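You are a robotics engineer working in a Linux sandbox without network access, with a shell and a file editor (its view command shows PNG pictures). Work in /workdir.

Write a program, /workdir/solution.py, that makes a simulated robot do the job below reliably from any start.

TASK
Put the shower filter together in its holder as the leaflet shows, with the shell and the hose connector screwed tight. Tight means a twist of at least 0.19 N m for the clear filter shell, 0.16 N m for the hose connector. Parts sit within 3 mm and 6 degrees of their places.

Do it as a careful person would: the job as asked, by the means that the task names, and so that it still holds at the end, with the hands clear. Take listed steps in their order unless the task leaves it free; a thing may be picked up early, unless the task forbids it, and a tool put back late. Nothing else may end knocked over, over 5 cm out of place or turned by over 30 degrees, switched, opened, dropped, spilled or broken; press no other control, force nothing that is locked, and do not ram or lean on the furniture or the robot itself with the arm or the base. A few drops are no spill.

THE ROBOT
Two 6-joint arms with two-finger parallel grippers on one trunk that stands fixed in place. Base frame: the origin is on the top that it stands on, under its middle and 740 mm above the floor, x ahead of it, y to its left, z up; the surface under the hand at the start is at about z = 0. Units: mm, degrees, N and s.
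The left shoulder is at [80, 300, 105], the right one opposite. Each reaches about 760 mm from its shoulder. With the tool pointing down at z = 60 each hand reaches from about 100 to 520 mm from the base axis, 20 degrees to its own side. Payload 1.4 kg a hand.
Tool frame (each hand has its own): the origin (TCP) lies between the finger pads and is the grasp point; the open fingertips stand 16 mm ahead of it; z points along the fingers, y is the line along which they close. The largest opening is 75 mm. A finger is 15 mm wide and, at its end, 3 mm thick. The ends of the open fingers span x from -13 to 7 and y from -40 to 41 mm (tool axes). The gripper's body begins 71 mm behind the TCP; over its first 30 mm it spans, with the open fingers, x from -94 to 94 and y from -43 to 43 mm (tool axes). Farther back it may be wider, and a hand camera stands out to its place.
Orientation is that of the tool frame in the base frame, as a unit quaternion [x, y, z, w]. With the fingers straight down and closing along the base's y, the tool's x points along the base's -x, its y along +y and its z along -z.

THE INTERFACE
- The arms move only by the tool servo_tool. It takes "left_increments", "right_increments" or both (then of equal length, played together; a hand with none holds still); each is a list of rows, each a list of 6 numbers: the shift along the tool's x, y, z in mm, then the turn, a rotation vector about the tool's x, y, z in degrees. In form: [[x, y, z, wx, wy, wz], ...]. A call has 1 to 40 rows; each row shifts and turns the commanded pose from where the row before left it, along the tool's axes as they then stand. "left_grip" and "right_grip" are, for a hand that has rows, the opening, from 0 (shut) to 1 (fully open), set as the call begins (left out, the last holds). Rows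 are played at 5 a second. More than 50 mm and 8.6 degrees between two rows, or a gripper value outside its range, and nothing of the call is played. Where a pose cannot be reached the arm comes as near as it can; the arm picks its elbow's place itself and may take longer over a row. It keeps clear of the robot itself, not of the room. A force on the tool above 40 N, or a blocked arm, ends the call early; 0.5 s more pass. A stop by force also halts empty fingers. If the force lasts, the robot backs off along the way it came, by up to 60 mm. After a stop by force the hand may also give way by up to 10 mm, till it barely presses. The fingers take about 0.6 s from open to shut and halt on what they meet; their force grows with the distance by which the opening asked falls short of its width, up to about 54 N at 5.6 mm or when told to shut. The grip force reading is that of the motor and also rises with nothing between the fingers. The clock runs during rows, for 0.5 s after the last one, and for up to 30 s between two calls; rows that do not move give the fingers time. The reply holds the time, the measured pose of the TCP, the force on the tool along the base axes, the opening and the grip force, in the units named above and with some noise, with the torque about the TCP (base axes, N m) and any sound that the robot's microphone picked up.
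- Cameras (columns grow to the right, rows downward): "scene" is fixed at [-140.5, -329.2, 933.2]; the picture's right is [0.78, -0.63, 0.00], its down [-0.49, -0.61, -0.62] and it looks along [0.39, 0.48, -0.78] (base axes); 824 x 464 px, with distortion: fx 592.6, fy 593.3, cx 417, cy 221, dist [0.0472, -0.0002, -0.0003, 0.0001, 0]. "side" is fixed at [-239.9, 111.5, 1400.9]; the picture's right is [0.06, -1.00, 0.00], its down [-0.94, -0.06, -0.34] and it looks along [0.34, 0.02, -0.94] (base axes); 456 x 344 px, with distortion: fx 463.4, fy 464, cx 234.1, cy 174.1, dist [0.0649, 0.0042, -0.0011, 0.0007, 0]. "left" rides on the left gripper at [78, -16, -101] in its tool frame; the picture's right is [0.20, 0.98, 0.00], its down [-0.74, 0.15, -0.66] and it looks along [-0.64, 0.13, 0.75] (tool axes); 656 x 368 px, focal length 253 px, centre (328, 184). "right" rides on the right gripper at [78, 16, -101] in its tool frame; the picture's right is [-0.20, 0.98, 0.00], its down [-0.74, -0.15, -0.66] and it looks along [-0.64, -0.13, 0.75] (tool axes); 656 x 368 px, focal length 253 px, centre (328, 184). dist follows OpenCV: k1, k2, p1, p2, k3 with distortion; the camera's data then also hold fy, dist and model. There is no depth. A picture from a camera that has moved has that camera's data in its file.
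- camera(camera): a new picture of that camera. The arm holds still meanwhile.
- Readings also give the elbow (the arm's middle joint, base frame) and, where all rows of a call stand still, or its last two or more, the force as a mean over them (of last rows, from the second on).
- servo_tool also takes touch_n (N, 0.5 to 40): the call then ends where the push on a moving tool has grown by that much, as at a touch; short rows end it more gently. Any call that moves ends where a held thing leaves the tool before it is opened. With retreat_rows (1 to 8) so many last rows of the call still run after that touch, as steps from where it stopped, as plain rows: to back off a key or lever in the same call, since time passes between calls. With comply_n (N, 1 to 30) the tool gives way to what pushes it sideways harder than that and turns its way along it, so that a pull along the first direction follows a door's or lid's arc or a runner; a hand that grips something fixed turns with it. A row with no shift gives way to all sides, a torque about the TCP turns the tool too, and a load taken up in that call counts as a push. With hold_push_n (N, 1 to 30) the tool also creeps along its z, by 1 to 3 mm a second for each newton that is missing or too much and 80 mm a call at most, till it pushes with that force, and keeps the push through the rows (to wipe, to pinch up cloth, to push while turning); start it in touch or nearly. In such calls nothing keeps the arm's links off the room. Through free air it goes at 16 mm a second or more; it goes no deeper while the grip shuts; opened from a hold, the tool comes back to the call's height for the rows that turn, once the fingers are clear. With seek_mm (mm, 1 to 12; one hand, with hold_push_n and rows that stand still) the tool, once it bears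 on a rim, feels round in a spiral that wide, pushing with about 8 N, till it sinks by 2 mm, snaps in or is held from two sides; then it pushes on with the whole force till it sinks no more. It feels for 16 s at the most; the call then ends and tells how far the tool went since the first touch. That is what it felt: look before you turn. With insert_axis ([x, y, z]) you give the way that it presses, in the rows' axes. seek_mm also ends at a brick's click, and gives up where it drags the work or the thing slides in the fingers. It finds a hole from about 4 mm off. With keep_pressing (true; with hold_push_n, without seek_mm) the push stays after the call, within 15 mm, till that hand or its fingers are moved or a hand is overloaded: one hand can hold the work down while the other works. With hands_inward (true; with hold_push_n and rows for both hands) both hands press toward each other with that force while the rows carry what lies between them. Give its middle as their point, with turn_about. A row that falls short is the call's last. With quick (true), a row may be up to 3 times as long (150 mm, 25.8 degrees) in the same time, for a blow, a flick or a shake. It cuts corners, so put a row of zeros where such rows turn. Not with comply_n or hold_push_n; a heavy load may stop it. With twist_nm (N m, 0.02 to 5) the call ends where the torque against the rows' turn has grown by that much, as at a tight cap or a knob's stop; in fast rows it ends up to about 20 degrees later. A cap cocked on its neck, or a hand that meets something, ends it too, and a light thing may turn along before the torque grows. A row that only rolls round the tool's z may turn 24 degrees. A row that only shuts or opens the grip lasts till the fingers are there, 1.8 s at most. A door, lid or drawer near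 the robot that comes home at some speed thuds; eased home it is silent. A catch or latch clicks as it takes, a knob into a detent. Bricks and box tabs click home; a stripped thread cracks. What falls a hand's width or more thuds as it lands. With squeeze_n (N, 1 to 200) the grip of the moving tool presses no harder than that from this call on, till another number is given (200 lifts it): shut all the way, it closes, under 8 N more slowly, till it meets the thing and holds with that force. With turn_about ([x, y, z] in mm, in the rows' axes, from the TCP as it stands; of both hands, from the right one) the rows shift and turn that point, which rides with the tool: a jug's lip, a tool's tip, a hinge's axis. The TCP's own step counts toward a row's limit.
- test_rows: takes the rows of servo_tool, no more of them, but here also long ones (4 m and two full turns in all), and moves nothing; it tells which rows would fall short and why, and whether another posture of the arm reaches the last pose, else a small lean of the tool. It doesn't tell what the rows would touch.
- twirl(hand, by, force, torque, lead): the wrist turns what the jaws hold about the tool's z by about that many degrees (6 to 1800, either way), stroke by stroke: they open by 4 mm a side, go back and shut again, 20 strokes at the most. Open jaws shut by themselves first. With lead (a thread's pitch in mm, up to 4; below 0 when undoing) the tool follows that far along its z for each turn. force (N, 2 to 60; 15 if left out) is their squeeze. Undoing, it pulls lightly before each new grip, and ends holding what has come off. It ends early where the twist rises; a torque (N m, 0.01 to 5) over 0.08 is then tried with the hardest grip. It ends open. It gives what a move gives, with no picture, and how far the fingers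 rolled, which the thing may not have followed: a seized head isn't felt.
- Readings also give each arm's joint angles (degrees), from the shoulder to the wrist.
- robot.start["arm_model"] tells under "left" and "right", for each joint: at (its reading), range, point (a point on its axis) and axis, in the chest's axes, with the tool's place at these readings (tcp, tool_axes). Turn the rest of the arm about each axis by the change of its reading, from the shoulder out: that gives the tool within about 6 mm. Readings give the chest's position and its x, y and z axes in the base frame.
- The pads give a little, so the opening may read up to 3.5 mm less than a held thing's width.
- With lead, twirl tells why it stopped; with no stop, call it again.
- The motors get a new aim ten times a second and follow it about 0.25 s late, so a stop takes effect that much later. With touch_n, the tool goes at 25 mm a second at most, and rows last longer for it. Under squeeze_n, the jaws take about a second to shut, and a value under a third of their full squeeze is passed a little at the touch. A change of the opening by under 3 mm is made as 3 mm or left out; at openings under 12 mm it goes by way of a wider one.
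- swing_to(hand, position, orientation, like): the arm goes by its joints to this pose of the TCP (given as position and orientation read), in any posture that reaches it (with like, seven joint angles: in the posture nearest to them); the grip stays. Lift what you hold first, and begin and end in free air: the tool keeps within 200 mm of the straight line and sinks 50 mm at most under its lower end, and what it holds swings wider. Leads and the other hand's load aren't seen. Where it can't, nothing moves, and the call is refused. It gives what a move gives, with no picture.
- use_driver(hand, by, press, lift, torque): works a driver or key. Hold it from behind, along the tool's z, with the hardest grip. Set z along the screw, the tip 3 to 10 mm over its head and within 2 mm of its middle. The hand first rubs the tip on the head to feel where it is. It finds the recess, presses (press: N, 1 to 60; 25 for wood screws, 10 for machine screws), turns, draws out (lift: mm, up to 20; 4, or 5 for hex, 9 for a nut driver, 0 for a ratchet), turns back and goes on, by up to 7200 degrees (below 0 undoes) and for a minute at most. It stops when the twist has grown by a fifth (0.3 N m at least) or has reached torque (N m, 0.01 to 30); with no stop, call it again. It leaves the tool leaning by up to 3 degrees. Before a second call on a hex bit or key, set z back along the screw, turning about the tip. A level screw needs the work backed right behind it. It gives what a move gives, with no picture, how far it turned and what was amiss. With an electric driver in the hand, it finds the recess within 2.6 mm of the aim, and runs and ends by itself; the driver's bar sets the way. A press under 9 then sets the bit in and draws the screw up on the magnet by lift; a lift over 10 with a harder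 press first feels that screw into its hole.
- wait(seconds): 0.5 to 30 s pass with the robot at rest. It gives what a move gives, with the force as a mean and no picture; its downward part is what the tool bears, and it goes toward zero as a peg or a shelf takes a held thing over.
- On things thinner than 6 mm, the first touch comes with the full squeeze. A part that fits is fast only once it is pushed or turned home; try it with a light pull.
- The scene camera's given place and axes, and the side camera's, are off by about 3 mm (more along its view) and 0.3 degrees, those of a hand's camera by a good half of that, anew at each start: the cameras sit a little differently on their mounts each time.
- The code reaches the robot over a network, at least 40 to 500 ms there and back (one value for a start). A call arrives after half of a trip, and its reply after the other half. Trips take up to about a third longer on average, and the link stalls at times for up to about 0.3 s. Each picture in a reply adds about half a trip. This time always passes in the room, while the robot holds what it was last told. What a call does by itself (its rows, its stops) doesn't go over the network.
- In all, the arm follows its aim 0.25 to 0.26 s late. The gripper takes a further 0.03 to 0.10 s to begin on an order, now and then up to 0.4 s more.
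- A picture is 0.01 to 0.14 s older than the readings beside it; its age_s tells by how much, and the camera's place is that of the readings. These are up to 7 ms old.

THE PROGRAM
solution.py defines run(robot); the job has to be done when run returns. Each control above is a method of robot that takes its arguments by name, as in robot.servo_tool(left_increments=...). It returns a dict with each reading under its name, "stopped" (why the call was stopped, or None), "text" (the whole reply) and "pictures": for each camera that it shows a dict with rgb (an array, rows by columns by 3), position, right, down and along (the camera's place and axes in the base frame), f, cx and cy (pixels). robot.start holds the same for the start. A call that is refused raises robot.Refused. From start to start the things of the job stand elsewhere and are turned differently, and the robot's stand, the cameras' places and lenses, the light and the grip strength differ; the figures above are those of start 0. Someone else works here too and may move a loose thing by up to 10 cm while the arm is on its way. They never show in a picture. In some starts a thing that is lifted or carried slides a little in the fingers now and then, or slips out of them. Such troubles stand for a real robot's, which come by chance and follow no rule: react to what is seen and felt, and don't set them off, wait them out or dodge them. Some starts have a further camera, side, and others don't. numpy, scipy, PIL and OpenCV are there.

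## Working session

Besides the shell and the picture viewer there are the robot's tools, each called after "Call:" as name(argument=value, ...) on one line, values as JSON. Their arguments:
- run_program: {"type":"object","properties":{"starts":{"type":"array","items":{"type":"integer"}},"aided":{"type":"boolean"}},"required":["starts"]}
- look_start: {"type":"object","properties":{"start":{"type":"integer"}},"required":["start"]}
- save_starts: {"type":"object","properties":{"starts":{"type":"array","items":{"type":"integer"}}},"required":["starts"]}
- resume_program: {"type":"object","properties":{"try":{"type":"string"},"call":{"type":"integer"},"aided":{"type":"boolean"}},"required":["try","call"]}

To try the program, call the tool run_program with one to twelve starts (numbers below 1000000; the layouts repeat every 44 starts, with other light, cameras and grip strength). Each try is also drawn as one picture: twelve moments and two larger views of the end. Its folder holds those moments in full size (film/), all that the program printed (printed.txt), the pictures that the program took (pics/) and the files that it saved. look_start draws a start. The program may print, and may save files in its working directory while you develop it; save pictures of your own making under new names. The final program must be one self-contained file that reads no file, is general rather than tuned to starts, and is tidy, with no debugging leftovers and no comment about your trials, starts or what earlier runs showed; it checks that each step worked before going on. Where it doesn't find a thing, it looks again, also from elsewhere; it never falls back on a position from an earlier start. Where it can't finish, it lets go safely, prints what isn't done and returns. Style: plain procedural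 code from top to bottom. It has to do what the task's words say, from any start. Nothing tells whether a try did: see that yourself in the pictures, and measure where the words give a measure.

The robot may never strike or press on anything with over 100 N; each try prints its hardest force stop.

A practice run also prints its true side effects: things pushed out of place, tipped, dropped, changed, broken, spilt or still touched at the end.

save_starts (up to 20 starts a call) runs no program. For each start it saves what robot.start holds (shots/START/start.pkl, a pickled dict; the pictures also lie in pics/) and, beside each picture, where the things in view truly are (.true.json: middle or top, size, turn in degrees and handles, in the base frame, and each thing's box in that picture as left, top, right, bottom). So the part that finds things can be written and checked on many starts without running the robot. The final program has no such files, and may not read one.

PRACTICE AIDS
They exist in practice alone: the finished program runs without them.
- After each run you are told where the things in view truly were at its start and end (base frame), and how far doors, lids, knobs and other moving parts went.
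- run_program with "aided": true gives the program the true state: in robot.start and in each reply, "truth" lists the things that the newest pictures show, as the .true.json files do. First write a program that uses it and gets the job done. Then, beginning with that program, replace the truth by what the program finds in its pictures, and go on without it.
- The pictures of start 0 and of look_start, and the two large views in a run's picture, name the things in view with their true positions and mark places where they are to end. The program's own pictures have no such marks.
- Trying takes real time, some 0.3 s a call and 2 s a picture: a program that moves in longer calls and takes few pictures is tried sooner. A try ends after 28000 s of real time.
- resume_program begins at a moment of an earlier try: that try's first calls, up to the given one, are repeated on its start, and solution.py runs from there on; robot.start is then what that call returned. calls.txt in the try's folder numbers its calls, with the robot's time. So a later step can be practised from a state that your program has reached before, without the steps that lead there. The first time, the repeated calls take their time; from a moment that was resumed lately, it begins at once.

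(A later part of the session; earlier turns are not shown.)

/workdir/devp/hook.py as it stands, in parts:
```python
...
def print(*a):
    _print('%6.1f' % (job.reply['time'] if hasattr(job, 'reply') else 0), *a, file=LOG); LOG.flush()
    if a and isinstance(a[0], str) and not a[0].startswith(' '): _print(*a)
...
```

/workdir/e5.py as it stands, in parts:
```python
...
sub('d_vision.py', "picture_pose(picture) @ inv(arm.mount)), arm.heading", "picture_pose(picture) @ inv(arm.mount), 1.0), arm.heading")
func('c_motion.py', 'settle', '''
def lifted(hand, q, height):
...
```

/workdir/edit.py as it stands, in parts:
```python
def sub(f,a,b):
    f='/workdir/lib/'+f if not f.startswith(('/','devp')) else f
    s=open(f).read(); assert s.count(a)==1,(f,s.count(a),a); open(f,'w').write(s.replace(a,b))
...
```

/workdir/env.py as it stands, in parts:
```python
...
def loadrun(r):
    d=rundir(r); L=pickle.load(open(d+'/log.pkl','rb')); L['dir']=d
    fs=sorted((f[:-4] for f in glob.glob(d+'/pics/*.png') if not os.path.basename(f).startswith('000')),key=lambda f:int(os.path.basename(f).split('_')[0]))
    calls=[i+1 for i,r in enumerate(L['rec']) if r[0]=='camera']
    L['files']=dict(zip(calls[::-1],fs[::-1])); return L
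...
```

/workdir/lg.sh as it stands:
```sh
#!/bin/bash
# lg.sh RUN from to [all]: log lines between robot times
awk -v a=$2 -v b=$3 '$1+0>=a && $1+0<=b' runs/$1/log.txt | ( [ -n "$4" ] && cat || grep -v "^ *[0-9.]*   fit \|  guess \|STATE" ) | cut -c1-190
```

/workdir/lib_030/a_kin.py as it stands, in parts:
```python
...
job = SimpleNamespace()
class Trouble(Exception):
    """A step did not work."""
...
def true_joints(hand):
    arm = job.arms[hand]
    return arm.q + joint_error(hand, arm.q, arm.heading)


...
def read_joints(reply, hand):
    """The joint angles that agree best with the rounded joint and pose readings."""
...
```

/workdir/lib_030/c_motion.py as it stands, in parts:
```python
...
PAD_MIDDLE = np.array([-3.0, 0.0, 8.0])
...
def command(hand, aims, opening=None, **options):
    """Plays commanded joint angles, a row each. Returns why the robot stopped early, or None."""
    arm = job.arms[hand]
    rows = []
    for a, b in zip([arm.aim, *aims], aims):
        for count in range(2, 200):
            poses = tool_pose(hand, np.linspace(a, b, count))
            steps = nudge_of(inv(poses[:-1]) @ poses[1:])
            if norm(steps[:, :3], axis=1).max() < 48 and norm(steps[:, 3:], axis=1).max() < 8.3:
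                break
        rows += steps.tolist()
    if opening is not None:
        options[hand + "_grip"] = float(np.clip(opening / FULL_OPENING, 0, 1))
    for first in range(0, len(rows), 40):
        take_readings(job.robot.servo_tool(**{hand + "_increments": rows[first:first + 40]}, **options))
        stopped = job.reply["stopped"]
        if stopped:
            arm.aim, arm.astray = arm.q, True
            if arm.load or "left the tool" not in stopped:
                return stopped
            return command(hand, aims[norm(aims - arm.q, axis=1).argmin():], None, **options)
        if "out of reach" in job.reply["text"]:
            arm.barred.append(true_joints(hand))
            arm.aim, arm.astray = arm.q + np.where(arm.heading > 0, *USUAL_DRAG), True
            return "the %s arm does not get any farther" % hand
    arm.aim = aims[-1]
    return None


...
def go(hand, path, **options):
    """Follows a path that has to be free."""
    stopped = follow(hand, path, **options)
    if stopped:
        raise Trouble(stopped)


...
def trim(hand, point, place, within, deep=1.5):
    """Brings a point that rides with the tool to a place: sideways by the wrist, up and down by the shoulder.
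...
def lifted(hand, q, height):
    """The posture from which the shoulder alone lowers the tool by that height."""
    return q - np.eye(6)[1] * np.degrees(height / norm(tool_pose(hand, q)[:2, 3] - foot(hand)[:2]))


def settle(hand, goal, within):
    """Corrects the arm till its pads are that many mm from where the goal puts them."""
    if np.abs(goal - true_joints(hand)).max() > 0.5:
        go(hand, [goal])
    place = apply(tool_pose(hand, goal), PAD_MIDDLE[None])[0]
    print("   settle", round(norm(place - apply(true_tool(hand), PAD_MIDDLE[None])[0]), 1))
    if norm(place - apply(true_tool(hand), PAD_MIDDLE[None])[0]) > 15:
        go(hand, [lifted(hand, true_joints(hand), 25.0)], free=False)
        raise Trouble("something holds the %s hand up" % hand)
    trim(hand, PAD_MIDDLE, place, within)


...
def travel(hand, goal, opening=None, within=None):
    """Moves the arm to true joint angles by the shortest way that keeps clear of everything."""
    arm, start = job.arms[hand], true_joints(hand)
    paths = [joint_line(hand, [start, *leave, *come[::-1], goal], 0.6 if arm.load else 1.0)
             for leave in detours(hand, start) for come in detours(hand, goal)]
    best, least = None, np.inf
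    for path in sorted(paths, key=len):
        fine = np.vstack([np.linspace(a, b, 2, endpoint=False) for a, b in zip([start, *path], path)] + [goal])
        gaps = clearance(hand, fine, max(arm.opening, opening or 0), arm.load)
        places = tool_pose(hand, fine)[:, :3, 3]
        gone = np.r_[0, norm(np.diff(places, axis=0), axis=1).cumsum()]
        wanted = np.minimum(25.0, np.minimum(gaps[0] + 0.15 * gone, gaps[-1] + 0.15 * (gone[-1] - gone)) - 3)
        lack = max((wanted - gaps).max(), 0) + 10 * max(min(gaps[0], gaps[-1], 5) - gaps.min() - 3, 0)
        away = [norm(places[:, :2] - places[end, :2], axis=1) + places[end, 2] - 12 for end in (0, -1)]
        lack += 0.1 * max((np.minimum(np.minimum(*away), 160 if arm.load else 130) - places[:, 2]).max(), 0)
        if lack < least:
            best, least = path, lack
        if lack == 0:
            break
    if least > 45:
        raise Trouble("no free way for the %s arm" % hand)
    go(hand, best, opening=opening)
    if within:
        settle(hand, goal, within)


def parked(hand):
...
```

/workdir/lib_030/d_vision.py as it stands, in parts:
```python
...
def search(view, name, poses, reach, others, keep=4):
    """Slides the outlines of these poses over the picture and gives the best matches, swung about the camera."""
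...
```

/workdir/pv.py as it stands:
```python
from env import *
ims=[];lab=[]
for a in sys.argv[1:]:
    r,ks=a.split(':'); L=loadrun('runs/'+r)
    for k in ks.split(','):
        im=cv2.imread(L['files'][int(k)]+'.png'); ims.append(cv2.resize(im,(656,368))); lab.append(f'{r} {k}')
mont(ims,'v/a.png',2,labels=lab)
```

```bash
cd /workdir && cat > z2.py <<'E'
import pickle,glob,numpy as np,re
# forces at the calls that end just before a 'settle' line or a camera call in inspect (free air)
out=[]
for d in sorted(glob.glob('runs/0[23][0-9]_*')):
    if not re.search('02[789]|030',d): continue
    R=pickle.load(open(d+'/log.pkl','rb'))['rec']
    for i,(k,kw,o) in enumerate(R):
        if k!='servo_tool': continue
        h='left' if 'left_increments' in kw else 'right'
        n=len(kw[h+'_increments'])
        inc=np.array(kw[h+'_increments'])
        if np.linalg.norm(inc[:,:3],axis=1).max()>12 and h+'_mean force' in o:
            out.append((np.linalg.norm(o[h+'_mean force']),d,i+1,n,o[h+'_position']))
out.sort(key=lambda x:-x[0])
print(len(out), np.percentile([x[0] for x in out],[50,90,99,99.9]))
for x in out[:25]: print(x)
E
python3 z2.py
```

```text
5498 [1.20911124 3.14104276 6.60157246 9.8035587 ]
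(np.float64(23.700535858920997), 'runs/029_start8', 248, 7, [299.0, -30.9, 161.8])
(np.float64(20.974932657817998), 'runs/029_start8', 238, 4, [298.8, -31.0, 162.9])
(np.float64(17.376884070511604), 'runs/029_start8', 250, 4, [300.5, -31.7, 163.4])
(np.float64(14.619989740078479), 'runs/029_start8', 237, 35, [298.8, -31.2, 163.4])
(np.float64(14.012312442990986), 'runs/029_start8', 239, 4, [299.6, -31.7, 163.6])
(np.float64(10.330513055990975), 'runs/028_start29', 117, 6, [296.9, 83.0, 115.3])
(np.float64(9.270242715269111), 'runs/029_start0', 300, 9, [252.1, 149.2, 173.1])
(np.float64(8.909382694665215), 'runs/030_start1101', 330, 3, [305.7, -167.1, 119.9])
(np.float64(8.88467219429057), 'runs/028_start29', 267, 9, [304.8, 79.1, 136.4])
(np.float64(8.860485314022027), 'runs/028_start32', 114, 7, [299.3, 41.7, 114.0])
(np.float64(8.504575239246227), 'runs/030_start1202', 518, 3, [295.6, 38.6, 166.4])
(np.float64(8.347772157887396), 'runs/028_start31', 106, 6, [248.6, 94.3, 113.9])
(np.float64(8.226621420729169), 'runs/030_start1303', 357, 9, [298.4, 44.4, 129.9])
(np.float64(8.193088550723713), 'runs/030_start1202', 521, 3, [296.3, 39.1, 166.1])
(np.float64(8.181937423373512), 'runs/030_start1707', 411, 9, [253.7, 94.3, 168.0])
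(np.float64(8.15555638813196), 'runs/028_start32', 261, 34, [293.7, 45.1, 125.5])
(np.float64(8.132490393477266), 'runs/029_start8', 121, 6, [303.6, -4.6, 110.2])
(np.float64(8.010561778052773), 'runs/030_start1909', 303, 9, [300.2, -62.5, 137.0])
(np.float64(7.940503762356642), 'runs/028_start28', 235, 9, [306.5, 89.8, 129.2])
(np.float64(7.827675261531996), 'runs/028_start32', 332, 3, [302.8, 37.1, 119.3])
(np.float64(7.775332790305505), 'runs/030_start1303', 504, 3, [309.3, 38.6, 126.0])
(np.float64(7.752064241219883), 'runs/028_start34', 319, 9, [303.0, 154.5, 167.2])
(np.float64(7.70893637280786), 'runs/030_start1303', 664, 6, [298.4, 37.9, 181.7])
(np.float64(7.696992919315958), 'runs/030_start1909', 182, 9, [343.7, 193.7, 69.8])
(np.float64(7.610893508649297), 'runs/027_start20', 105, 6, [298.5, -9.3, 115.0])
```

```bash
cd /workdir && cat > z3.py <<'E'
from env import *
L=loadrun('runs/'+sys.argv[1]); h=sys.argv[2]
for i in range(int(sys.argv[3])-1,int(sys.argv[4])):
    k,kw,o=L['rec'][i]
    if k=='camera': print(i+1,'camera',kw,[(t['name'],t['centre'],t['tilt']) for t in o.get('truth',[]) if len(sys.argv)>5 and sys.argv[5] in t['name']]); continue
    print(i+1,k,len(kw.get(h+'_increments',[])),o['time'],o[h+'_position'],read_joints(o,h).round(0),o[h+'_contact_force'],o[h+'_grip_width'],o['stopped'])
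E
./lg.sh 033_start30 640 720; ./lg.sh 033_start30 820 1030
```

```text
 649.9    dip [287.  399.5  39.8] 22.1 [-3.26, -0.34, 15.96]
 649.9   >> let_go ['left'] call 259
 653.7   >> inspect ['shell', 'left'] call 261
 656.4    see_part connector 0.0 0.0
 656.4   detect shell pic 263 ['left'] 0.62 (array([297., 363.,  29.]), array([ 0.4, -0.9,  0. ])) [([293.0, 355.0, 29.0], 90)]
 656.4  plan shell left 45 False 41 lying
 656.4   >> take ['shell'] call 263
 664.2    settle 1.4
 664.2    see_part shell 0.59 0.31
 667.4    settle 1.5
 669.8    see_part shell 0.63 0.32
 671.8    settle 16.5
 673.2 Trouble: something holds the left hand up
 673.2   >> inspect ['shell', 'left'] call 272
 677.7    see_part connector 0.51 0.39
 677.7   detect shell pic 274 ['left'] 0.77 (array([297., 362.,  29.]), array([ 0.2, -1. ,  0. ])) [([297.0, 356.0, 29.0], 90)]
 677.7  plan shell left 45 False 41 lying
 677.7   >> take ['shell'] call 274
 684.8    settle 1.6
 684.8    see_part shell 0.6 0.31
 688.1    settle 1.5
 690.5    see_part shell 0.64 0.35
 692.3    settle 17.8
 693.9 Trouble: something holds the left hand up
 693.9   >> inspect ['shell', 'left'] call 283
 698.4    see_part connector 0.52 0.4
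 698.4   detect shell pic 285 ['left'] 0.80 (array([299., 363.,  29.]), array([ 0.2, -1. ,  0. ])) [([297.0, 356.0, 29.0], 90)]
 698.4  plan shell left 45 False 41 lying
 698.4   >> take ['shell'] call 285
 705.5    settle 2.7
 707.5    see_part shell 0.58 0.3
 711.0    settle 1.5
 713.6    see_part shell 0.63 0.32
 715.4    settle 2.4
 823.1   detect strainer pic 346 ['scene', 'side'] 1.56 (array([365., 104.,  13.]), array([-0.1, -0.8, -0.5])) [([363.0, 100.0, 12.0], 124)]
 823.1   >> inspect ['strainer', 'left'] call 346
 829.5    see_part connector -0.0 0.0
 829.5   detect strainer pic 348 ['left'] 0.96 (array([366., 105.,  13.]), array([-0. , -0.8, -0.5])) [([363.0, 100.0, 12.0], 124)]
 829.5  plan strainer right -90 False 215 lying
 829.5   >> take ['strainer'] call 348
 845.5    settle 3.3
 846.9    see_part strainer 0.37 0.26
 848.7    settle 2.1
 851.1    see_part strainer -0.06 0.3
 852.9    settle 2.7
 867.1   REPLY 365 stopped in row 7 (right hand): the held thing left the tool; the commanded pose is now the measured one ["right joints allow a turn about the tool's z of: [150.0, -90.0]",
 875.4 Trouble: the fingers missed the strainer
 875.4   >> inspect ['strainer', 'left'] call 369
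 889.9    see_part connector 0.0 0.0
 889.9   detect strainer pic 372 ['left'] 0.94 (array([369., 130.,  13.]), array([-0.2, -0.8, -0.5])) [([367.0, 125.0, 12.0], 124)]
 889.9  plan strainer left 105 False 205 lying
 889.9   >> take ['strainer'] call 372
 896.5    settle 2.7
 912.8    see_part strainer 0.97 0.43
 915.9    settle 1.5
 918.4    see_part strainer 0.81 0.46
 920.1    settle 23.6
 920.1   REPLY 389 stopped in row 5 (left hand): the held thing left the tool; the commanded pose is now the measured one ["left joints allow a turn about the tool's z of: [60.0, -180.0]", '
 922.8 Trouble: something holds the left hand up
 922.8   >> inspect ['strainer', 'left'] call 390
 926.3    see_part connector 0.02 0.06
 926.3   detect strainer pic 393 ['left'] 0.94 (array([378., 129.,  13.]), array([-0.6, -0.6, -0.5])) [([379.0, 124.0, 12.0], 124)]
 926.3  plan strainer left -90 False 214 lying
 926.3   >> take ['strainer'] call 393
 935.6    settle 5.2
 943.8    see_part strainer 0.42 0.3
 945.8    settle 3.7
 950.4    see_part strainer -0.04 0.26
 952.2    settle 3.1
 973.9 Trouble: the fingers missed the strainer
 973.9   >> inspect ['strainer', 'left'] call 416
 979.0    see_part connector 0.0 0.0
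 979.0   detect strainer pic 418 ['left'] 0.90 (array([390., 143.,  13.]), array([-0.6, -0.6, -0.5])) [([391.0, 137.0, 12.0], 124)]
 979.0  plan strainer left 105 False 241 lying
 979.0   >> take ['strainer'] call 418
 991.2    settle 1.4
 991.2    see_part strainer 0.95 0.43
 993.1    settle 1.0
 995.6    see_part strainer 0.72 0.54
 997.3    settle 0.8
1001.0   >> put_down ['left'] call 429
1020.5    dip [346.3 351.   12.6] 9.086933305498537 [-3.78, -0.59, 4.8]
1020.5   >> let_go ['left'] call 434
1024.4   >> inspect ['strainer', 'left'] call 436
1028.0    see_part connector 0.0 0.0
1028.0   detect strainer pic 438 ['left'] 0.70 (array([350., 351.,  14.]), array([0., 0., 1.])) [([349.0, 345.0, 14.0], 0)]
1028.0  plan strainer left 0 True 33 upright
1028.0   >> take ['strainer'] call 438
```

```bash
cd /workdir && grep -n "call 2[2-5][0-9]" runs/029_start8/log.txt; python3 z3.py 029_start8 left 230 256; python3 z3.py 029_start8 right 230 256 | head -30
```

```text
423: 548.4   >> let_go ['left'] call 233
425: 552.1   >> screw ['shell'] call 235
230 camera {'camera': 'left'} []
231 servo_tool 9 541.8 [305.0, -7.1, 128.9] [-52.  16.  -4. -34.   5.  11.] [-2.6, 1.4, 4.9] 57.2 None
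232 servo_tool 17 545.9 [305.7, -6.7, 127.8] [-47.  23. -14. -17. -23. -70.] [-1.4, -0.9, 0.2] 57.1 None
233 servo_tool 9 548.4 [305.6, -7.1, 129.2] [-47.  22. -14. -17. -23. -70.] [2.5, -3.4, -4.3] 57.1 None
234 servo_tool 5 550.0 [305.8, -6.8, 134.6] [-47.  22. -14. -17. -23. -70.] [-1.3, 1.2, -1.2] 75.1 None
235 servo_tool 7 552.1 [312.6, 8.2, 173.0] [-45.  22. -23.  -7. -23. -73.] [-1.7, 1.6, -1.1] 75.1 None
236 servo_tool 33 559.5 [222.6, 459.4, 318.9] [ 44. -23.  -7. -13.   0.  -1.] [0.9, 0.4, 1.7] 75.1 None
237 servo_tool 0 567.4 [222.4, 459.7, 318.4] [ 44. -23.  -7. -13.   0.  -0.] [1.5, -0.9, 1.6] 75.1 None
238 servo_tool 0 568.9 [222.3, 459.9, 318.2] [ 44. -23.  -7. -13.   1.  -0.] [0.2, 0.2, 1.6] 75.1 None
239 servo_tool 0 570.3 [222.3, 459.9, 318.1] [ 44. -23.  -7. -13.   1.  -0.] [-0.7, -0.1, 0.9] 75.1 None
240 servo_tool 0 571.8 [222.3, 460.0, 318.1] [ 44. -23.  -7. -13.   0.  -0.] [-0.1, -0.8, 1.6] 75.1 None
241 servo_tool 0 573.2 [222.2, 460.0, 318.0] [ 44. -23.  -7. -13.   0.  -0.] [0.7, -0.8, 0.9] 75.1 None
242 servo_tool 0 574.7 [222.2, 460.0, 317.9] [ 44. -23.  -7. -13.   0.  -0.] [0.3, -1.0, 0.6] 75.1 None
243 servo_tool 0 576.1 [222.2, 460.1, 317.8] [ 44. -23.  -7. -13.   0.  -0.] [0.6, 0.4, 1.6] 75.1 None
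244 servo_tool 0 577.7 [222.1, 460.1, 317.8] [ 44. -23.  -7. -13.   0.  -0.] [0.5, -0.5, 1.1] 75.1 None
245 servo_tool 0 579.1 [222.1, 460.2, 317.7] [ 44. -23.  -7. -13.   0.  -0.] [1.6, 0.6, 1.6] 75.1 None
246 servo_tool 0 580.6 [222.0, 460.1, 317.6] [ 44. -23.  -7. -13.   0.  -0.] [0.3, 1.1, 0.7] 75.1 None
247 camera {'camera': 'right'} []
248 servo_tool 0 583.2 [221.9, 460.1, 317.5] [ 44. -23.  -7. -13.   1.  -0.] [0.8, -0.4, 2.1] 75.1 None
249 servo_tool 0 584.7 [221.9, 460.2, 317.5] [ 44. -24.  -7. -13.   1.  -0.] [0.3, 0.2, 0.9] 75.1 None
250 servo_tool 0 586.2 [221.9, 460.2, 317.4] [ 44. -24.  -7. -13.   0.  -0.] [1.2, -0.3, 0.7] 75.1 None
251 servo_tool 0 587.6 [221.9, 460.2, 317.4] [ 44. -24.  -7. -13.   0.  -0.] [0.4, 0.3, 1.4] 75.1 None
252 servo_tool 0 589.1 [221.8, 460.3, 317.3] [ 44. -23.  -7. -13.   0.  -0.] [0.3, 0.2, 0.9] 75.1 None
253 servo_tool 0 590.6 [221.8, 460.3, 317.3] [ 44. -23.  -7. -13.   0.  -0.] [-0.8, 0.1, 0.5] 75.1 None
254 servo_tool 0 592.1 [221.8, 460.3, 317.2] [ 44. -23.  -7. -13.   0.  -0.] [0.7, 0.6, 1.5] 75.1 None
255 servo_tool 0 593.5 [221.8, 460.3, 317.2] [ 44. -23.  -7. -13.   0.  -0.] [1.6, 0.5, -0.4] 75.1 None
256 servo_tool 0 595.0 [221.8, 460.4, 317.1] [ 44. -23.  -7. -13.   0.  -0.] [1.6, 0.5, 0.5] 75.1 None
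230 camera {'camera': 'left'} []
231 servo_tool 0 541.8 [212.4, -460.5, 311.7] [-45. -23.  -7. -10.  -1.   1.] [0.3, 0.3, 0.3] 75.1 None
232 servo_tool 0 545.9 [212.4, -460.5, 311.7] [-45. -23.  -7. -10.  -1.   1.] [0.2, 0.2, 1.1] 75.1 None
233 servo_tool 0 548.4 [212.4, -460.5, 311.8] [-45. -23.  -7. -10.  -1.   1.] [0.1, -0.8, -0.5] 75.1 None
234 servo_tool 0 550.0 [212.4, -460.5, 311.8] [-45. -23.  -7. -10.  -1.   1.] [0.8, 0.2, -0.4] 75.1 None
235 servo_tool 0 552.1 [212.4, -460.5, 311.8] [-45. -23.  -7. -10.  -1.   1.] [0.2, -0.7, 0.3] 75.1 None
236 servo_tool 0 559.5 [212.4, -460.6, 311.8] [-45. -23.  -7. -10.  -1.   1.] [0.3, 0.2, -0.1] 75.1 None
237 servo_tool 35 567.4 [298.8, -31.2, 163.4] [ 51.  21. -21.  -4.   8.  70.] [-5.8, -4.1, 12.8] 74.5 None
238 servo_tool 4 568.9 [298.8, -31.0, 162.9] [ 51.  21. -21.  -4.   8.  70.] [-5.7, -2.5, 20.8] 74.3 None
239 servo_tool 4 570.3 [299.6, -31.7, 163.6] [ 52.  21. -21.  -4.   7.  69.] [-6.5, -3.7, 11.2] 74.5 None
240 servo_tool 4 571.8 [299.7, -31.5, 163.5] [ 52.  21. -21.  -4.   6.  69.] [-6.6, -4.0, 13.3] 74.3 None
241 servo_tool 4 573.2 [299.7, -31.3, 163.4] [ 52.  21. -21.  -4.   5.  69.] [-6.0, -3.4, 12.2] 74.3 None
242 servo_tool 4 574.7 [299.8, -31.2, 163.2] [ 53.  22. -21.  -4.   4.  69.] [-7.4, -3.6, 12.4] 74.3 None
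243 servo_tool 4 576.1 [299.9, -31.1, 163.1] [ 53.  22. -21.  -4.   3.  68.] [-7.4, -2.8, 12.3] 74.3 None
244 servo_tool 4 577.7 [299.9, -31.0, 163.0] [ 54.  22. -21.  -4.   3.  68.] [-6.7, -4.4, 12.6] 74.3 None
245 servo_tool 4 579.1 [299.9, -30.8, 163.0] [ 54.  22. -21.  -3.   1.  68.] [-6.9, -3.2, 12.3] 74.3 None
246 servo_tool 4 580.6 [300.0, -30.7, 163.0] [ 55.  22. -21.  -3.  -0.  67.] [-7.4, -1.9, 11.5] 74.3 None
247 camera {'camera': 'right'} []
248 servo_tool 7 583.2 [299.0, -30.9, 161.8] [ 51.  21. -20.  -4.   8.  70.] [-5.9, -2.4, 22.6] 74.3 None
249 servo_tool 4 584.7 [299.3, -30.6, 159.9] [ 51.  22. -20.  -4.   9.  70.] [-7.1, -2.9, 23.3] 74.3 None
250 servo_tool 4 586.2 [300.5, -31.7, 163.4] [ 51.  21. -21.  -4.   8.  70.] [-7.3, -3.8, 14.3] 74.3 None
251 servo_tool 4 587.6 [300.5, -31.8, 163.5] [ 51.  21. -21.  -3.   7.  70.] [-7.5, -3.4, 12.1] 74.3 None
252 servo_tool 4 589.1 [300.5, -31.7, 163.5] [ 51.  22. -21.  -3.   7.  70.] [-7.3, -3.3, 12.9] 74.3 None
253 servo_tool 4 590.6 [300.5, -31.7, 163.5] [ 51.  22. -21.  -3.   7.  70.] [-7.6, -3.3, 12.8] 74.3 None
254 servo_tool 4 592.1 [300.4, -31.6, 163.5] [ 52.  22. -21.  -3.   7.  70.] [-6.9, -3.2, 13.4] 74.3 None
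255 servo_tool 4 593.5 [300.5, -31.6, 163.5] [ 52.  22. -21.  -3.   7.  70.] [-7.9, -3.0, 13.6] 74.3 None
256 servo_tool 4 595.0 [300.5, -31.6, 163.5] [ 52.  22. -21.  -3.   7.  70.] [-8.2, -3.5, 13.0] 74.3 None
```

```bash
cd /workdir && python3 z3.py 033_start30 left 262 296 shell;  python3 z3.py 033_start30 left 383 392 strain; python3 z3.py 033_start30 right 349 369 strain; python3 pv.py 033_start30:266,270,281,292,352,356
```

```text
262 servo_tool 8 656.4 [299.1, 367.7, 107.7] [  7.   5.  14.  -9.  -2. -85.] [-2.3, -0.1, -1.4] 74.7 None
263 camera {'camera': 'left'} [('clear filter shell', [293.0, 355.0, 29.0], 90)]
264 servo_tool 23 662.8 [294.4, 313.5, 71.0] [-26.  22.  22. -12.  33. -44.] [0.3, -0.4, 0.2] 74.7 None
265 servo_tool 4 664.2 [298.4, 311.6, 74.8] [-26.  22.  21. -12.  33. -43.] [-1.9, -0.1, -0.4] 74.7 None
266 camera {'camera': 'left'} [('clear filter shell', [293.0, 355.0, 29.0], 90)]
267 servo_tool 4 666.0 [300.6, 315.3, 65.2] [-26.  23.  22. -14.  34. -44.] [-0.6, -2.0, 1.4] 74.7 None
268 servo_tool 4 667.4 [298.0, 316.9, 66.4] [-25.  23.  23. -14.  34. -44.] [1.9, -2.0, -1.4] 74.7 None
269 servo_tool 9 669.8 [295.2, 353.1, 51.7] [-21.  23.  29. -21.  40. -48.] [-1.3, -2.3, 8.2] 74.5 None
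270 camera {'camera': 'left'} [('clear filter shell', [293.0, 355.0, 29.0], 90)]
271 servo_tool 4 671.8 [294.7, 351.8, 50.7] [-21.  22.  30. -22.  40. -48.] [0.2, -0.9, 6.0] 74.7 None
272 servo_tool 4 673.2 [302.7, 347.3, 64.0] [-21.  17.  30. -24.  39. -48.] [1.4, -0.9, -1.0] 74.7 None
273 servo_tool 17 677.7 [271.3, 362.1, 102.1] [  9.  -5.  24. -18.  -2. -55.] [3.0, -0.4, -0.3] 74.7 None
274 camera {'camera': 'left'} [('clear filter shell', [297.0, 356.0, 29.0], 90)]
275 servo_tool 19 683.4 [301.0, 311.5, 70.4] [-26.  24.  20. -11.  32. -44.] [-1.2, 0.1, 0.7] 74.7 None
276 servo_tool 4 684.8 [301.4, 312.0, 72.6] [-26.  24.  20. -11.  33. -43.] [-0.1, -0.1, -1.8] 74.7 None
277 camera {'camera': 'left'} [('clear filter shell', [297.0, 356.0, 29.0], 90)]
278 servo_tool 4 686.6 [306.3, 316.0, 63.3] [-25.  24.  21. -15.  34. -45.] [1.1, -1.7, -0.1] 74.7 None
279 servo_tool 4 688.1 [301.8, 317.1, 66.7] [-25.  24.  21. -13.  34. -44.] [1.5, -0.6, -1.8] 74.7 None
280 servo_tool 9 690.5 [297.6, 355.0, 51.8] [-20.  23.  29. -21.  41. -48.] [-0.1, 0.0, 5.2] 74.7 None
281 camera {'camera': 'left'} [('clear filter shell', [297.0, 356.0, 29.0], 90)]
282 servo_tool 4 692.3 [297.9, 353.1, 51.0] [-21.  23.  29. -22.  41. -48.] [0.3, 1.2, 8.7] 74.7 None
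283 servo_tool 5 693.9 [305.0, 349.0, 66.1] [-20.  17.  29. -23.  40. -48.] [1.2, -0.6, -0.5] 74.7 None
284 servo_tool 17 698.4 [275.6, 362.5, 103.6] [  9.  -5.  24. -18.  -3. -56.] [1.0, 0.1, 1.3] 74.7 None
285 camera {'camera': 'left'} [('clear filter shell', [297.0, 356.0, 29.0], 90)]
286 servo_tool 19 704.1 [300.8, 311.4, 70.1] [-26.  23.  20. -12.  32. -44.] [0.1, -0.5, 1.0] 74.7 None
287 servo_tool 4 705.5 [300.5, 311.8, 72.3] [-26.  23.  20. -12.  33. -44.] [0.8, 0.2, -0.4] 74.7 None
288 servo_tool 7 707.5 [301.7, 312.3, 72.5] [-26.  23.  20. -12.  33. -44.] [-0.7, -0.4, 0.1] 74.7 None
289 camera {'camera': 'left'} [('clear filter shell', [297.0, 356.0, 29.0], 90)]
290 servo_tool 4 709.5 [306.8, 315.4, 64.3] [-25.  23.  22. -15.  34. -45.] [-0.1, -0.5, 0.0] 74.7 None
291 servo_tool 4 711.0 [302.9, 317.0, 67.7] [-25.  23.  21. -14.  34. -44.] [-1.7, 0.4, 0.0] 74.7 None
292 servo_tool 10 713.6 [298.9, 345.2, 35.9] [-20.  23.  29. -25.  36. -49.] [-0.7, -0.7, 1.2] 74.7 None
293 camera {'camera': 'left'} [('clear filter shell', [297.0, 356.0, 29.0], 90)]
294 servo_tool 4 715.4 [294.1, 347.1, 38.1] [-20.  23.  29. -24.  36. -49.] [1.0, -0.1, -1.5] 74.7 None
295 servo_tool 7 717.4 [296.5, 346.2, 36.1] [-20.  23.  30. -25.  36. -49.] [0.1, -1.0, -1.1] 74.7 None
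296 servo_tool 7 719.4 [296.2, 347.2, 37.7] [-20.  23.  29. -24.  37. -49.] [-0.1, -0.3, -0.1] 74.7 None
383 camera {'camera': 'left'} [('filter strainer', [367.0, 125.0, 12.0], 124)]
384 servo_tool 4 914.5 [357.6, 111.0, 58.0] [-45.  32.  -7. -15.  14. -57.] [1.6, -0.9, 0.8] 31.0 None
385 servo_tool 4 915.9 [359.9, 112.0, 60.5] [-45.  32.  -7. -15.  14. -57.] [-0.8, 1.3, -1.0] 31.0 None
386 servo_tool 9 918.4 [365.1, 123.3, 41.9] [-43.  31.  -2. -21.  15. -58.] [-1.3, -6.5, 12.9] 30.8 None
387 camera {'camera': 'left'} [('filter strainer', [368.0, 127.0, 12.0], 123)]
388 servo_tool 4 920.1 [365.0, 124.5, 40.5] [-43.  31.  -1. -22.  15. -58.] [-2.0, -7.5, 19.5] 31.0 None
389 servo_tool 5 921.4 [372.2, 121.3, 52.9] [-43.  28.  -0. -24.  16. -58.] [1.2, -1.3, 0.1] 30.2 stopped in row 5 (left hand): the held thing left the tool; the commanded pose is now the measured one
390 servo_tool 4 922.8 [371.0, 118.7, 52.5] [-43.  28.  -0. -24.  15. -58.] [-0.6, 1.3, -1.8] 30.2 None
391 swing_to 0 923.9 [371.1, 118.9, 52.3] [-43.  28.  -0. -24.  15. -58.] [0.1, -0.3, -0.2] 30.2 None
392 servo_tool 9 926.3 [362.7, 105.1, 60.0] [-38.  18.   8. -35.  -1. -50.] [2.7, -1.1, 1.1] 74.7 None
349 servo_tool 0 836.6 [213.3, -456.5, 321.7] [-45. -24.  -8. -10.  -1.  -4.] [-0.7, 0.0, -0.1] 75.0 None
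350 servo_tool 34 844.1 [358.8, 57.9, 61.0] [ 47.  28.  -4. -51.  17.  31.] [-0.1, 0.6, 2.2] 30.2 None
351 servo_tool 4 845.5 [360.7, 56.7, 61.2] [ 46.  28.  -4. -51.  18.  32.] [-0.8, -0.6, -0.5] 30.2 None
352 servo_tool 4 846.9 [362.0, 58.1, 62.1] [ 46.  28.  -4. -51.  18.  32.] [0.4, -0.2, 0.7] 30.2 None
353 camera {'camera': 'right'} [('filter strainer', [363.0, 100.0, 12.0], 124)]
354 servo_tool 4 848.7 [359.9, 61.3, 55.5] [ 47.  29.  -4. -52.  18.  31.] [-1.2, -1.7, 0.0] 30.2 None
355 servo_tool 9 851.1 [361.0, 84.6, 20.3] [ 49.  35.  -5. -57.  17.  29.] [-1.5, -2.0, -0.4] 30.2 None
356 camera {'camera': 'right'} [('filter strainer', [364.0, 101.0, 12.0], 124)]
357 servo_tool 4 852.9 [363.2, 83.6, 21.4] [ 48.  35.  -5. -57.  17.  28.] [1.9, 1.8, -0.5] 30.2 None
358 servo_tool 7 854.9 [360.8, 80.3, 19.6] [ 48.  35.  -5. -56.  17.  28.] [-1.6, -1.5, -0.4] 30.2 None
359 servo_tool 7 857.0 [361.1, 84.1, 20.7] [ 48.  35.  -5. -57.  17.  28.] [-1.2, -0.7, 0.6] 30.2 None
360 servo_tool 7 859.0 [359.3, 83.5, 20.7] [ 48.  35.  -5. -57.  18.  28.] [-1.7, -2.1, 0.4] 30.2 None
361 servo_tool 7 861.0 [361.0, 82.3, 20.5] [ 48.  35.  -5. -57.  17.  28.] [-0.5, -0.9, 0.3] 30.2 None
362 servo_tool 7 863.0 [362.2, 81.8, 20.7] [ 48.  35.  -5. -57.  16.  28.] [0.0, 0.4, 1.6] 30.2 None
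363 servo_tool 7 865.1 [361.7, 82.3, 20.8] [ 49.  35.  -5. -57.  17.  28.] [-0.1, -0.2, -0.3] 30.2 None
364 servo_tool 7 867.1 [361.2, 83.0, 21.5] [ 48.  35.  -5. -57.  17.  28.] [0.2, 0.3, -0.5] 30.2 None
365 servo_tool 7 868.9 [361.2, 83.5, 22.7] [ 48.  35.  -5. -57.  17.  28.] [-0.1, -0.6, -2.1] 0.0 stopped in row 7 (right hand): the held thing left the tool; the commanded pose is now the measured one
366 servo_tool 7 870.9 [360.8, 83.9, 22.7] [ 49.  35.  -5. -57.  17.  28.] [0.2, -0.5, -0.7] 0.0 None
367 servo_tool 4 872.3 [360.7, 84.2, 22.8] [ 49.  35.  -5. -57.  17.  28.] [-1.3, -0.5, -0.4] 31.0 None
368 swing_to 0 873.2 [361.2, 83.8, 22.7] [ 49.  35.  -5. -57.  17.  28.] [1.0, -0.2, 0.4] 31.0 None
369 servo_tool 8 875.4 [359.4, 64.8, 51.8] [ 47.  30.  -4. -52.  18.  30.] [1.6, 2.1, -0.4] 31.0 NoneTraceback (most recent call last):
  File "/workdir/pv.py", line 6, in <module>
    im=cv2.imread(L['files'][int(k)]+'.png'); ims.append(cv2.resize(im,(656,368))); lab.append(f'{r} {k}')
                  ~~~~~~~~~~^^^^^^^^
KeyError: 292
```

```bash
cd /workdir && python3 pv.py 033_start30:266,270,293,353,356,387
```

```text
(no output)
```

View /workdir/v/a.png

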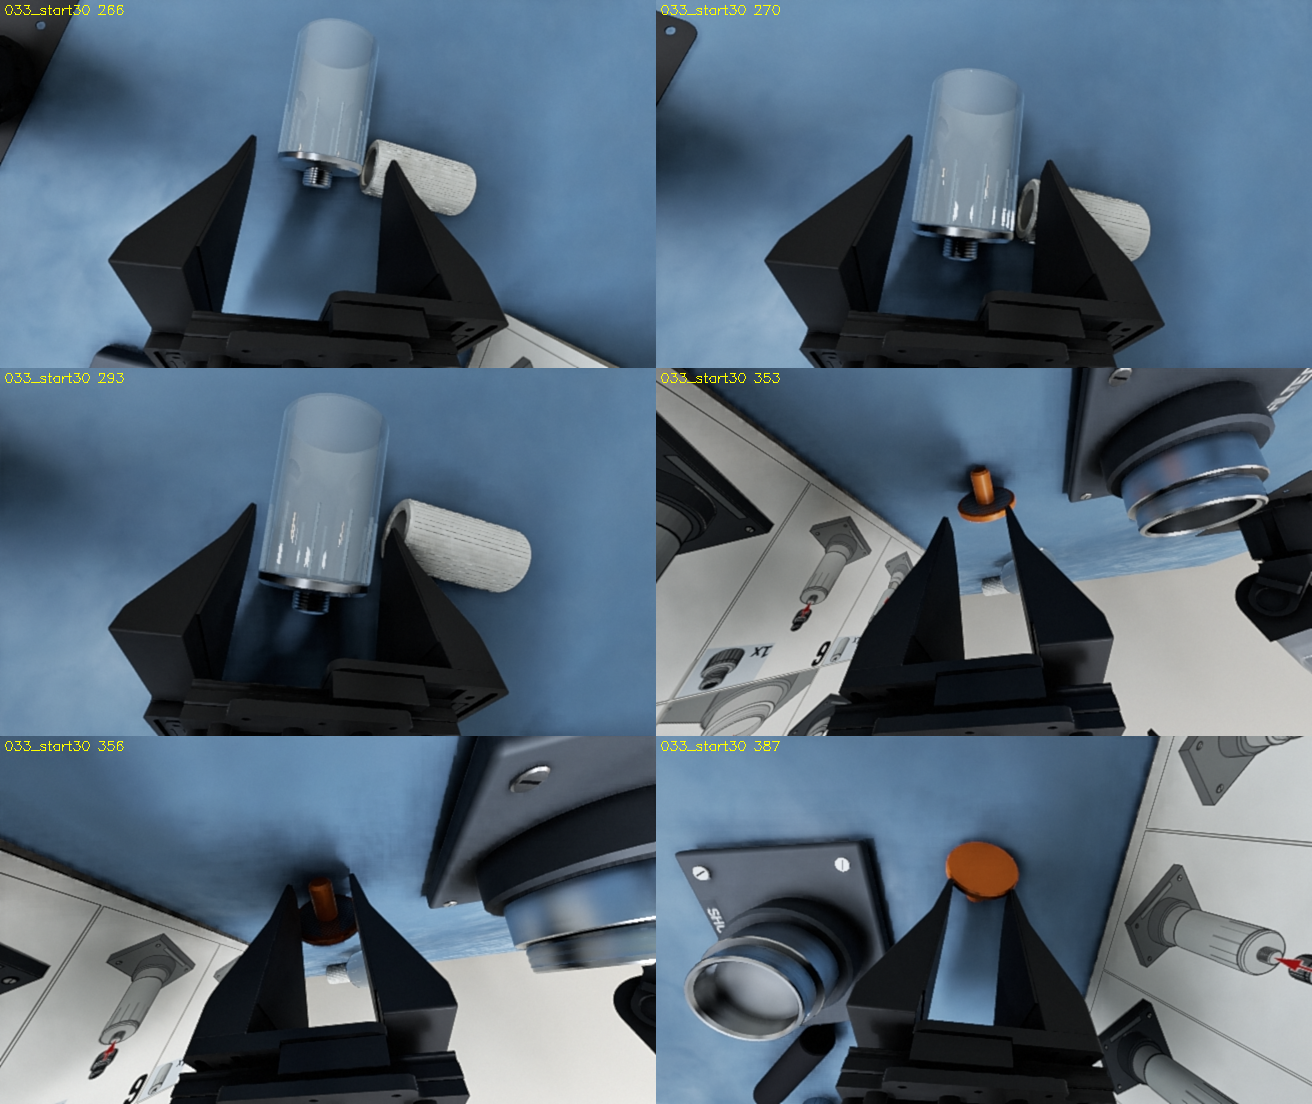

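```bash
cd /workdir && ./lg.sh 033_start17 0 5000 | grep "Trouble\|ROUND\| plan \|settle [0-9][0-9]\|READY\|detect shell" | cut -c1-170 | sed -n 1,70p
```

```text
   8.7   detect shell pic 4 ['scene', 'side', 'scene', 'side'] 2.90 (array([295., 193.,  29.]), array([0.2, 1. , 0. ])) [([293.0, 188.0, 29.0], 90)]
  89.4   detect shell pic 27 ['scene', 'side', 'scene', 'side', 'right', 'left'] 3.54 (array([294., 195.,  29.]), array([0.2, 1. , 0. ])) [([293.0, 188.0, 29.0], 90)]
 104.9   detect shell pic 29 ['left'] 0.67 (array([286., 184.,  29.]), array([-0.3, -1. ,  0. ])) [([293.0, 188.0, 29.0], 90)]
 142.9  plan core left 20 True 3 upright
 164.7   READY core [411. 110.  54.] 2 ([415.0, 101.0, 57.0], 1)
 170.5 Trouble: dropped on purpose
 170.5 ROUND 0 core fetches 1 True
 182.1  plan sleeve right 20 True 3 upright
 210.9   READY sleeve [326.  61.  51.] 1 ([327.0, 53.0, 52.0], 1)
 217.2 Trouble: dropped on purpose
 217.2 ROUND 1 sleeve fetches 1 True
 228.5   detect shell pic 81 ['left'] 0.75 (array([290., 195.,  29.]), array([0.2, 1. , 0. ])) [([293.0, 188.0, 29.0], 90)]
 228.5  plan shell left 45 False 58 lying
 279.4   detect shell pic 104 ['left'] 0.52 (array([348., 199.,  50.]), array([0., 0., 1.])) [([354.0, 191.0, 51.0], 0)]
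 279.4  plan shell left 25 True 21 upright
 301.5   READY shell [349. 200.  68.] 1 ([353.0, 193.0, 70.0], 0)
 311.8 Trouble: dropped on purpose
 311.8 ROUND 2 shell fetches 2 True
 323.9  plan strainer right 10 True 37 upright
 339.4   READY strainer [ 373. -170.   28.] 2 ([367.0, -178.0, 31.0], 0)
 346.6 Trouble: dropped on purpose
 346.6 ROUND 3 strainer fetches 1 True
 358.7  plan core left -60 False 86 lying
 400.9  plan core left 20 True 2 upright
 426.6   READY core [295. 213.  57.] 1 ([301.0, 206.0, 58.0], 179)
 436.7 Trouble: dropped on purpose
 436.7 ROUND 4 core fetches 2 True
 451.1  plan sleeve right 50 False 42 lying
 520.5  plan sleeve right 20 True 3 upright
 536.8   READY sleeve [ 359. -301.   59.] 3 ([352.0, -305.0, 59.0], 180)
 546.6 Trouble: dropped on purpose
 546.6 ROUND 5 sleeve fetches 2 True
 553.1   detect shell pic 225 ['scene', 'side'] 0.72 (array([142., 237.,  29.]), array([-0.7, -0.7,  0. ])) [([144.0, 230.0, 29.0], 90)]
 563.7   detect shell pic 228 ['right'] 0.63 (array([142., 240.,  29.]), array([-0.5, -0.9,  0. ])) [([144.0, 230.0, 29.0], 90)]
 563.7 Trouble: no hand can take the shell
 575.1   detect shell pic 232 ['scene', 'side'] 0.42 (array([ 310., -310.,   50.]), array([0., 0., 1.])) [([144.0, 230.0, 29.0], 90)]
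 579.5   detect shell pic 234 ['right'] 0.00 None [([144.0, 230.0, 29.0], 90)]
 584.8   detect shell pic 236 ['right'] 0.00 None [([144.0, 230.0, 29.0], 90)]
 589.9   detect shell pic 238 ['right'] 0.60 (array([144., 241.,  29.]), array([0.5, 0.9, 0. ])) [([144.0, 230.0, 29.0], 90)]
 595.1   detect shell pic 240 ['right'] 0.64 (array([145., 246.,  29.]), array([0.5, 0.9, 0. ])) [([144.0, 230.0, 29.0], 90)]
 595.1 Trouble: no hand can take the shell
 605.6   detect shell pic 243 ['scene', 'side'] 0.43 (array([ 310., -310.,   50.]), array([0., 0., 1.])) [([144.0, 230.0, 29.0], 90)]
 610.0   detect shell pic 245 ['right'] 0.00 None [([144.0, 230.0, 29.0], 90)]
 615.2   detect shell pic 247 ['right'] 0.00 None [([144.0, 230.0, 29.0], 90)]
 620.2   detect shell pic 249 ['right'] 0.60 (array([144., 242.,  29.]), array([0.5, 0.8, 0. ])) [([144.0, 230.0, 29.0], 90)]
 625.3   detect shell pic 251 ['right'] 0.00 None [([144.0, 230.0, 29.0], 90)]
 625.3 Trouble: no hand can take the shell
 636.1   detect shell pic 255 ['scene', 'side'] 0.42 (array([ 310., -310.,   50.]), array([0., 0., 1.])) [([144.0, 230.0, 29.0], 90)]
 640.5   detect shell pic 257 ['right'] 0.00 None [([144.0, 230.0, 29.0], 90)]
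 645.8   detect shell pic 259 ['right'] 0.00 None [([144.0, 230.0, 29.0], 90)]
 651.0   detect shell pic 261 ['right'] 0.00 None [([144.0, 230.0, 29.0], 90)]
 664.2   detect shell pic 264 ['left'] 0.00 None [([144.0, 230.0, 29.0], 90)]
 675.2   detect shell pic 267 ['left'] 0.26 (array([ 318., -329.,   29.]), array([ 1. , -0.1,  0. ])) [([144.0, 230.0, 29.0], 90)]
 686.5   detect shell pic 270 ['right'] 0.05 (array([ 282., -329.,   29.]), array([-0.9,  0.3,  0. ])) [([144.0, 230.0, 29.0], 90)]
 690.8   detect shell pic 272 ['right'] 0.00 None [([144.0, 230.0, 29.0], 90)]
 703.0   detect shell pic 275 ['right'] 0.00 None [([144.0, 230.0, 29.0], 90)]
 712.9   detect shell pic 278 ['right'] 0.00 None [([144.0, 230.0, 29.0], 90)]
 721.9   detect shell pic 280 ['right'] 0.21 (array([ 305., -341.,   50.]), array([0., 0., 1.])) [([144.0, 230.0, 29.0], 90)]
 738.6   detect shell pic 283 ['left'] 0.20 (array([ 312., -281.,   50.]), array([0., 0., 1.])) [([144.0, 230.0, 29.0], 90)]
 743.2   detect shell pic 285 ['left'] 0.00 None [([144.0, 230.0, 29.0], 90)]
 753.1   detect shell pic 288 ['left'] 0.20 (array([ 293., -277.,   50.]), array([0., 0., 1.])) [([144.0, 230.0, 29.0], 90)]
 766.0   detect shell pic 291 ['right'] 0.00 None [([144.0, 230.0, 29.0], 90)]
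 780.1   detect shell pic 294 ['left'] 0.19 (array([ 275., -273.,   50.]), array([0., 0., 1.])) [([144.0, 230.0, 29.0], 90)]
 792.6   detect shell pic 297 ['left'] 0.00 None [([144.0, 230.0, 29.0], 90)]
 803.0   detect shell pic 300 ['right'] 0.00 None [([144.0, 230.0, 29.0], 90)]
 806.6   detect shell pic 302 ['right'] 0.34 (array([ 303., -350.,   50.]), array([0., 0., 1.])) [([144.0, 230.0, 29.0], 90)]
 810.6   detect shell pic 304 ['right'] 0.02 (array([ 283., -354.,   50.]), array([0., 0., 1.])) [([144.0, 230.0, 29.0], 90)]
 815.5   detect shell pic 306 ['right'] 0.11 (array([ 291., -319.,   29.]), array([-0.8,  0.5,  0. ])) [([144.0, 230.0, 29.0], 90)]
 815.5 Trouble: the shell is nowhere to be seen
 819.2   detect shell pic 309 ['scene', 'side'] 0.73 (array([142., 237.,  29.]), array([-0.7, -0.7,  0. ])) [([144.0, 230.0, 29.0], 90)]
```

```bash
cd /workdir && cp -r lib lib_033 && cat edit.py && cat > z4.py <<'E'
from edit import *
sub('c_motion.py', '''def settle(hand, goal, within):
    """Corrects the arm till its pads are that many mm from where the goal puts them."""
''', '''def back_off(hand):
    """Lifts a hand off whatever holds it up, and keeps later plans away from there."""
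    job.arms[hand].barred.append(true_joints(hand))
    go(hand, [lifted(hand, true_joints(hand), 25.0)], free=False)
    raise Trouble("something holds the %s hand up" % hand)


def settle(hand, goal, within):
    """Corrects the arm till its pads are that many mm from where the goal puts them."""
''')
sub('c_motion.py', '''        go(hand, [lifted(hand, true_joints(hand), 25.0)], free=False)
        raise Trouble("something holds the %s hand up" % hand)
    trim(hand, PAD_MIDDLE, place, within)
''', '''        back_off(hand)
    trim(hand, PAD_MIDDLE, place, within)
''')
sub('c_motion.py', '''    go(hand, best, opening=opening)
    if within:
''', '''    go(hand, best, opening=opening)
    if norm(job.reply[hand + "_contact_force"]) > 18:
        back_off(hand)
    if within:
''')
sub('c_motion.py', '''            arm.aim, arm.astray = arm.q, True
            if arm.load or "left the tool" not in stopped:
''', '''            arm.aim, arm.astray = arm.q, True
            if "force on the tool" in stopped:
                arm.barred.append(true_joints(hand))
            if arm.load or "left the tool" not in stopped:
''')
E
python3 z4.py && diff -r lib lib_033; grep -h "REPLY" runs/0[23]*/log.txt | grep -o "stopped in[^;]*" | sed 's/[0-9.]\+/N/g' | sort | uniq -c
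```

```text
def sub(f,a,b):
    f='/workdir/lib/'+f if not f.startswith(('/','devp')) else f
    s=open(f).read(); assert s.count(a)==1,(f,s.count(a),a); open(f,'w').write(s.replace(a,b))
def func(f,name,new):
    """replace a top-level function"""
    import re
    f='/workdir/lib/'+f
    s=open(f).read(); m=re.search(r'^def %s\(.*?(?=^\S|\Z)'%name,s[s.index('def %s('%name):],re.S|re.M)
    i=s.index('def %s('%name); rest=s[i:]; k=re.search(r'\n\n\n(?=\S)',rest)
    j=i+(k.start() if k else len(rest.rstrip('\n')))
    if new.strip(): s=s[:i]+new.strip('\n')+s[j:]
    else: s=s[:i]+s[j+3:]
    open(f,'w').write(s)
diff -r lib/c_motion.py lib_033/c_motion.py
47,48d46
<             if "force on the tool" in stopped:
<                 arm.barred.append(true_joints(hand))
130,136d127
< def back_off(hand):
<     """Lifts a hand off whatever holds it up, and keeps later plans away from there."""
<     job.arms[hand].barred.append(true_joints(hand))
<     go(hand, [lifted(hand, true_joints(hand), 25.0)], free=False)
<     raise Trouble("something holds the %s hand up" % hand)
< 
< 
144c135,136
<         back_off(hand)
---
>         go(hand, [lifted(hand, true_joints(hand), 25.0)], free=False)
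>         raise Trouble("something holds the %s hand up" % hand)
208,209d199
<     if norm(job.reply[hand + "_contact_force"]) > 18:
<         back_off(hand)
      2 stopped in row N (left hand): the arm was blocked
      4 stopped in row N (left hand): the force on the tool passed its limit at N N (the readings are from after the stop)
     40 stopped in row N (left hand): the held thing left the tool
    136 stopped in row N (left hand): the torque grew by the amount asked
     32 stopped in row N (right hand): the held thing left the tool
    194 stopped in row N (right hand): the torque grew by the amount asked
```

```bash
cd /workdir && cat > z4.py <<'E'
from edit import *
sub('c_motion.py', '''            if "force on the tool" in stopped:
''', '''            if "force on the tool" in stopped or "blocked" in stopped:
''')
E
python3 z4.py; grep -n "blocked" lib/*.py; python3 build.py devp/hook.py devp/wrap.py && python3 -c "import ast;ast.parse(open('solution.py').read())"
```

```text
lib/c_motion.py:47:            if "force on the tool" in stopped or "blocked" in stopped:
1980 lines
```

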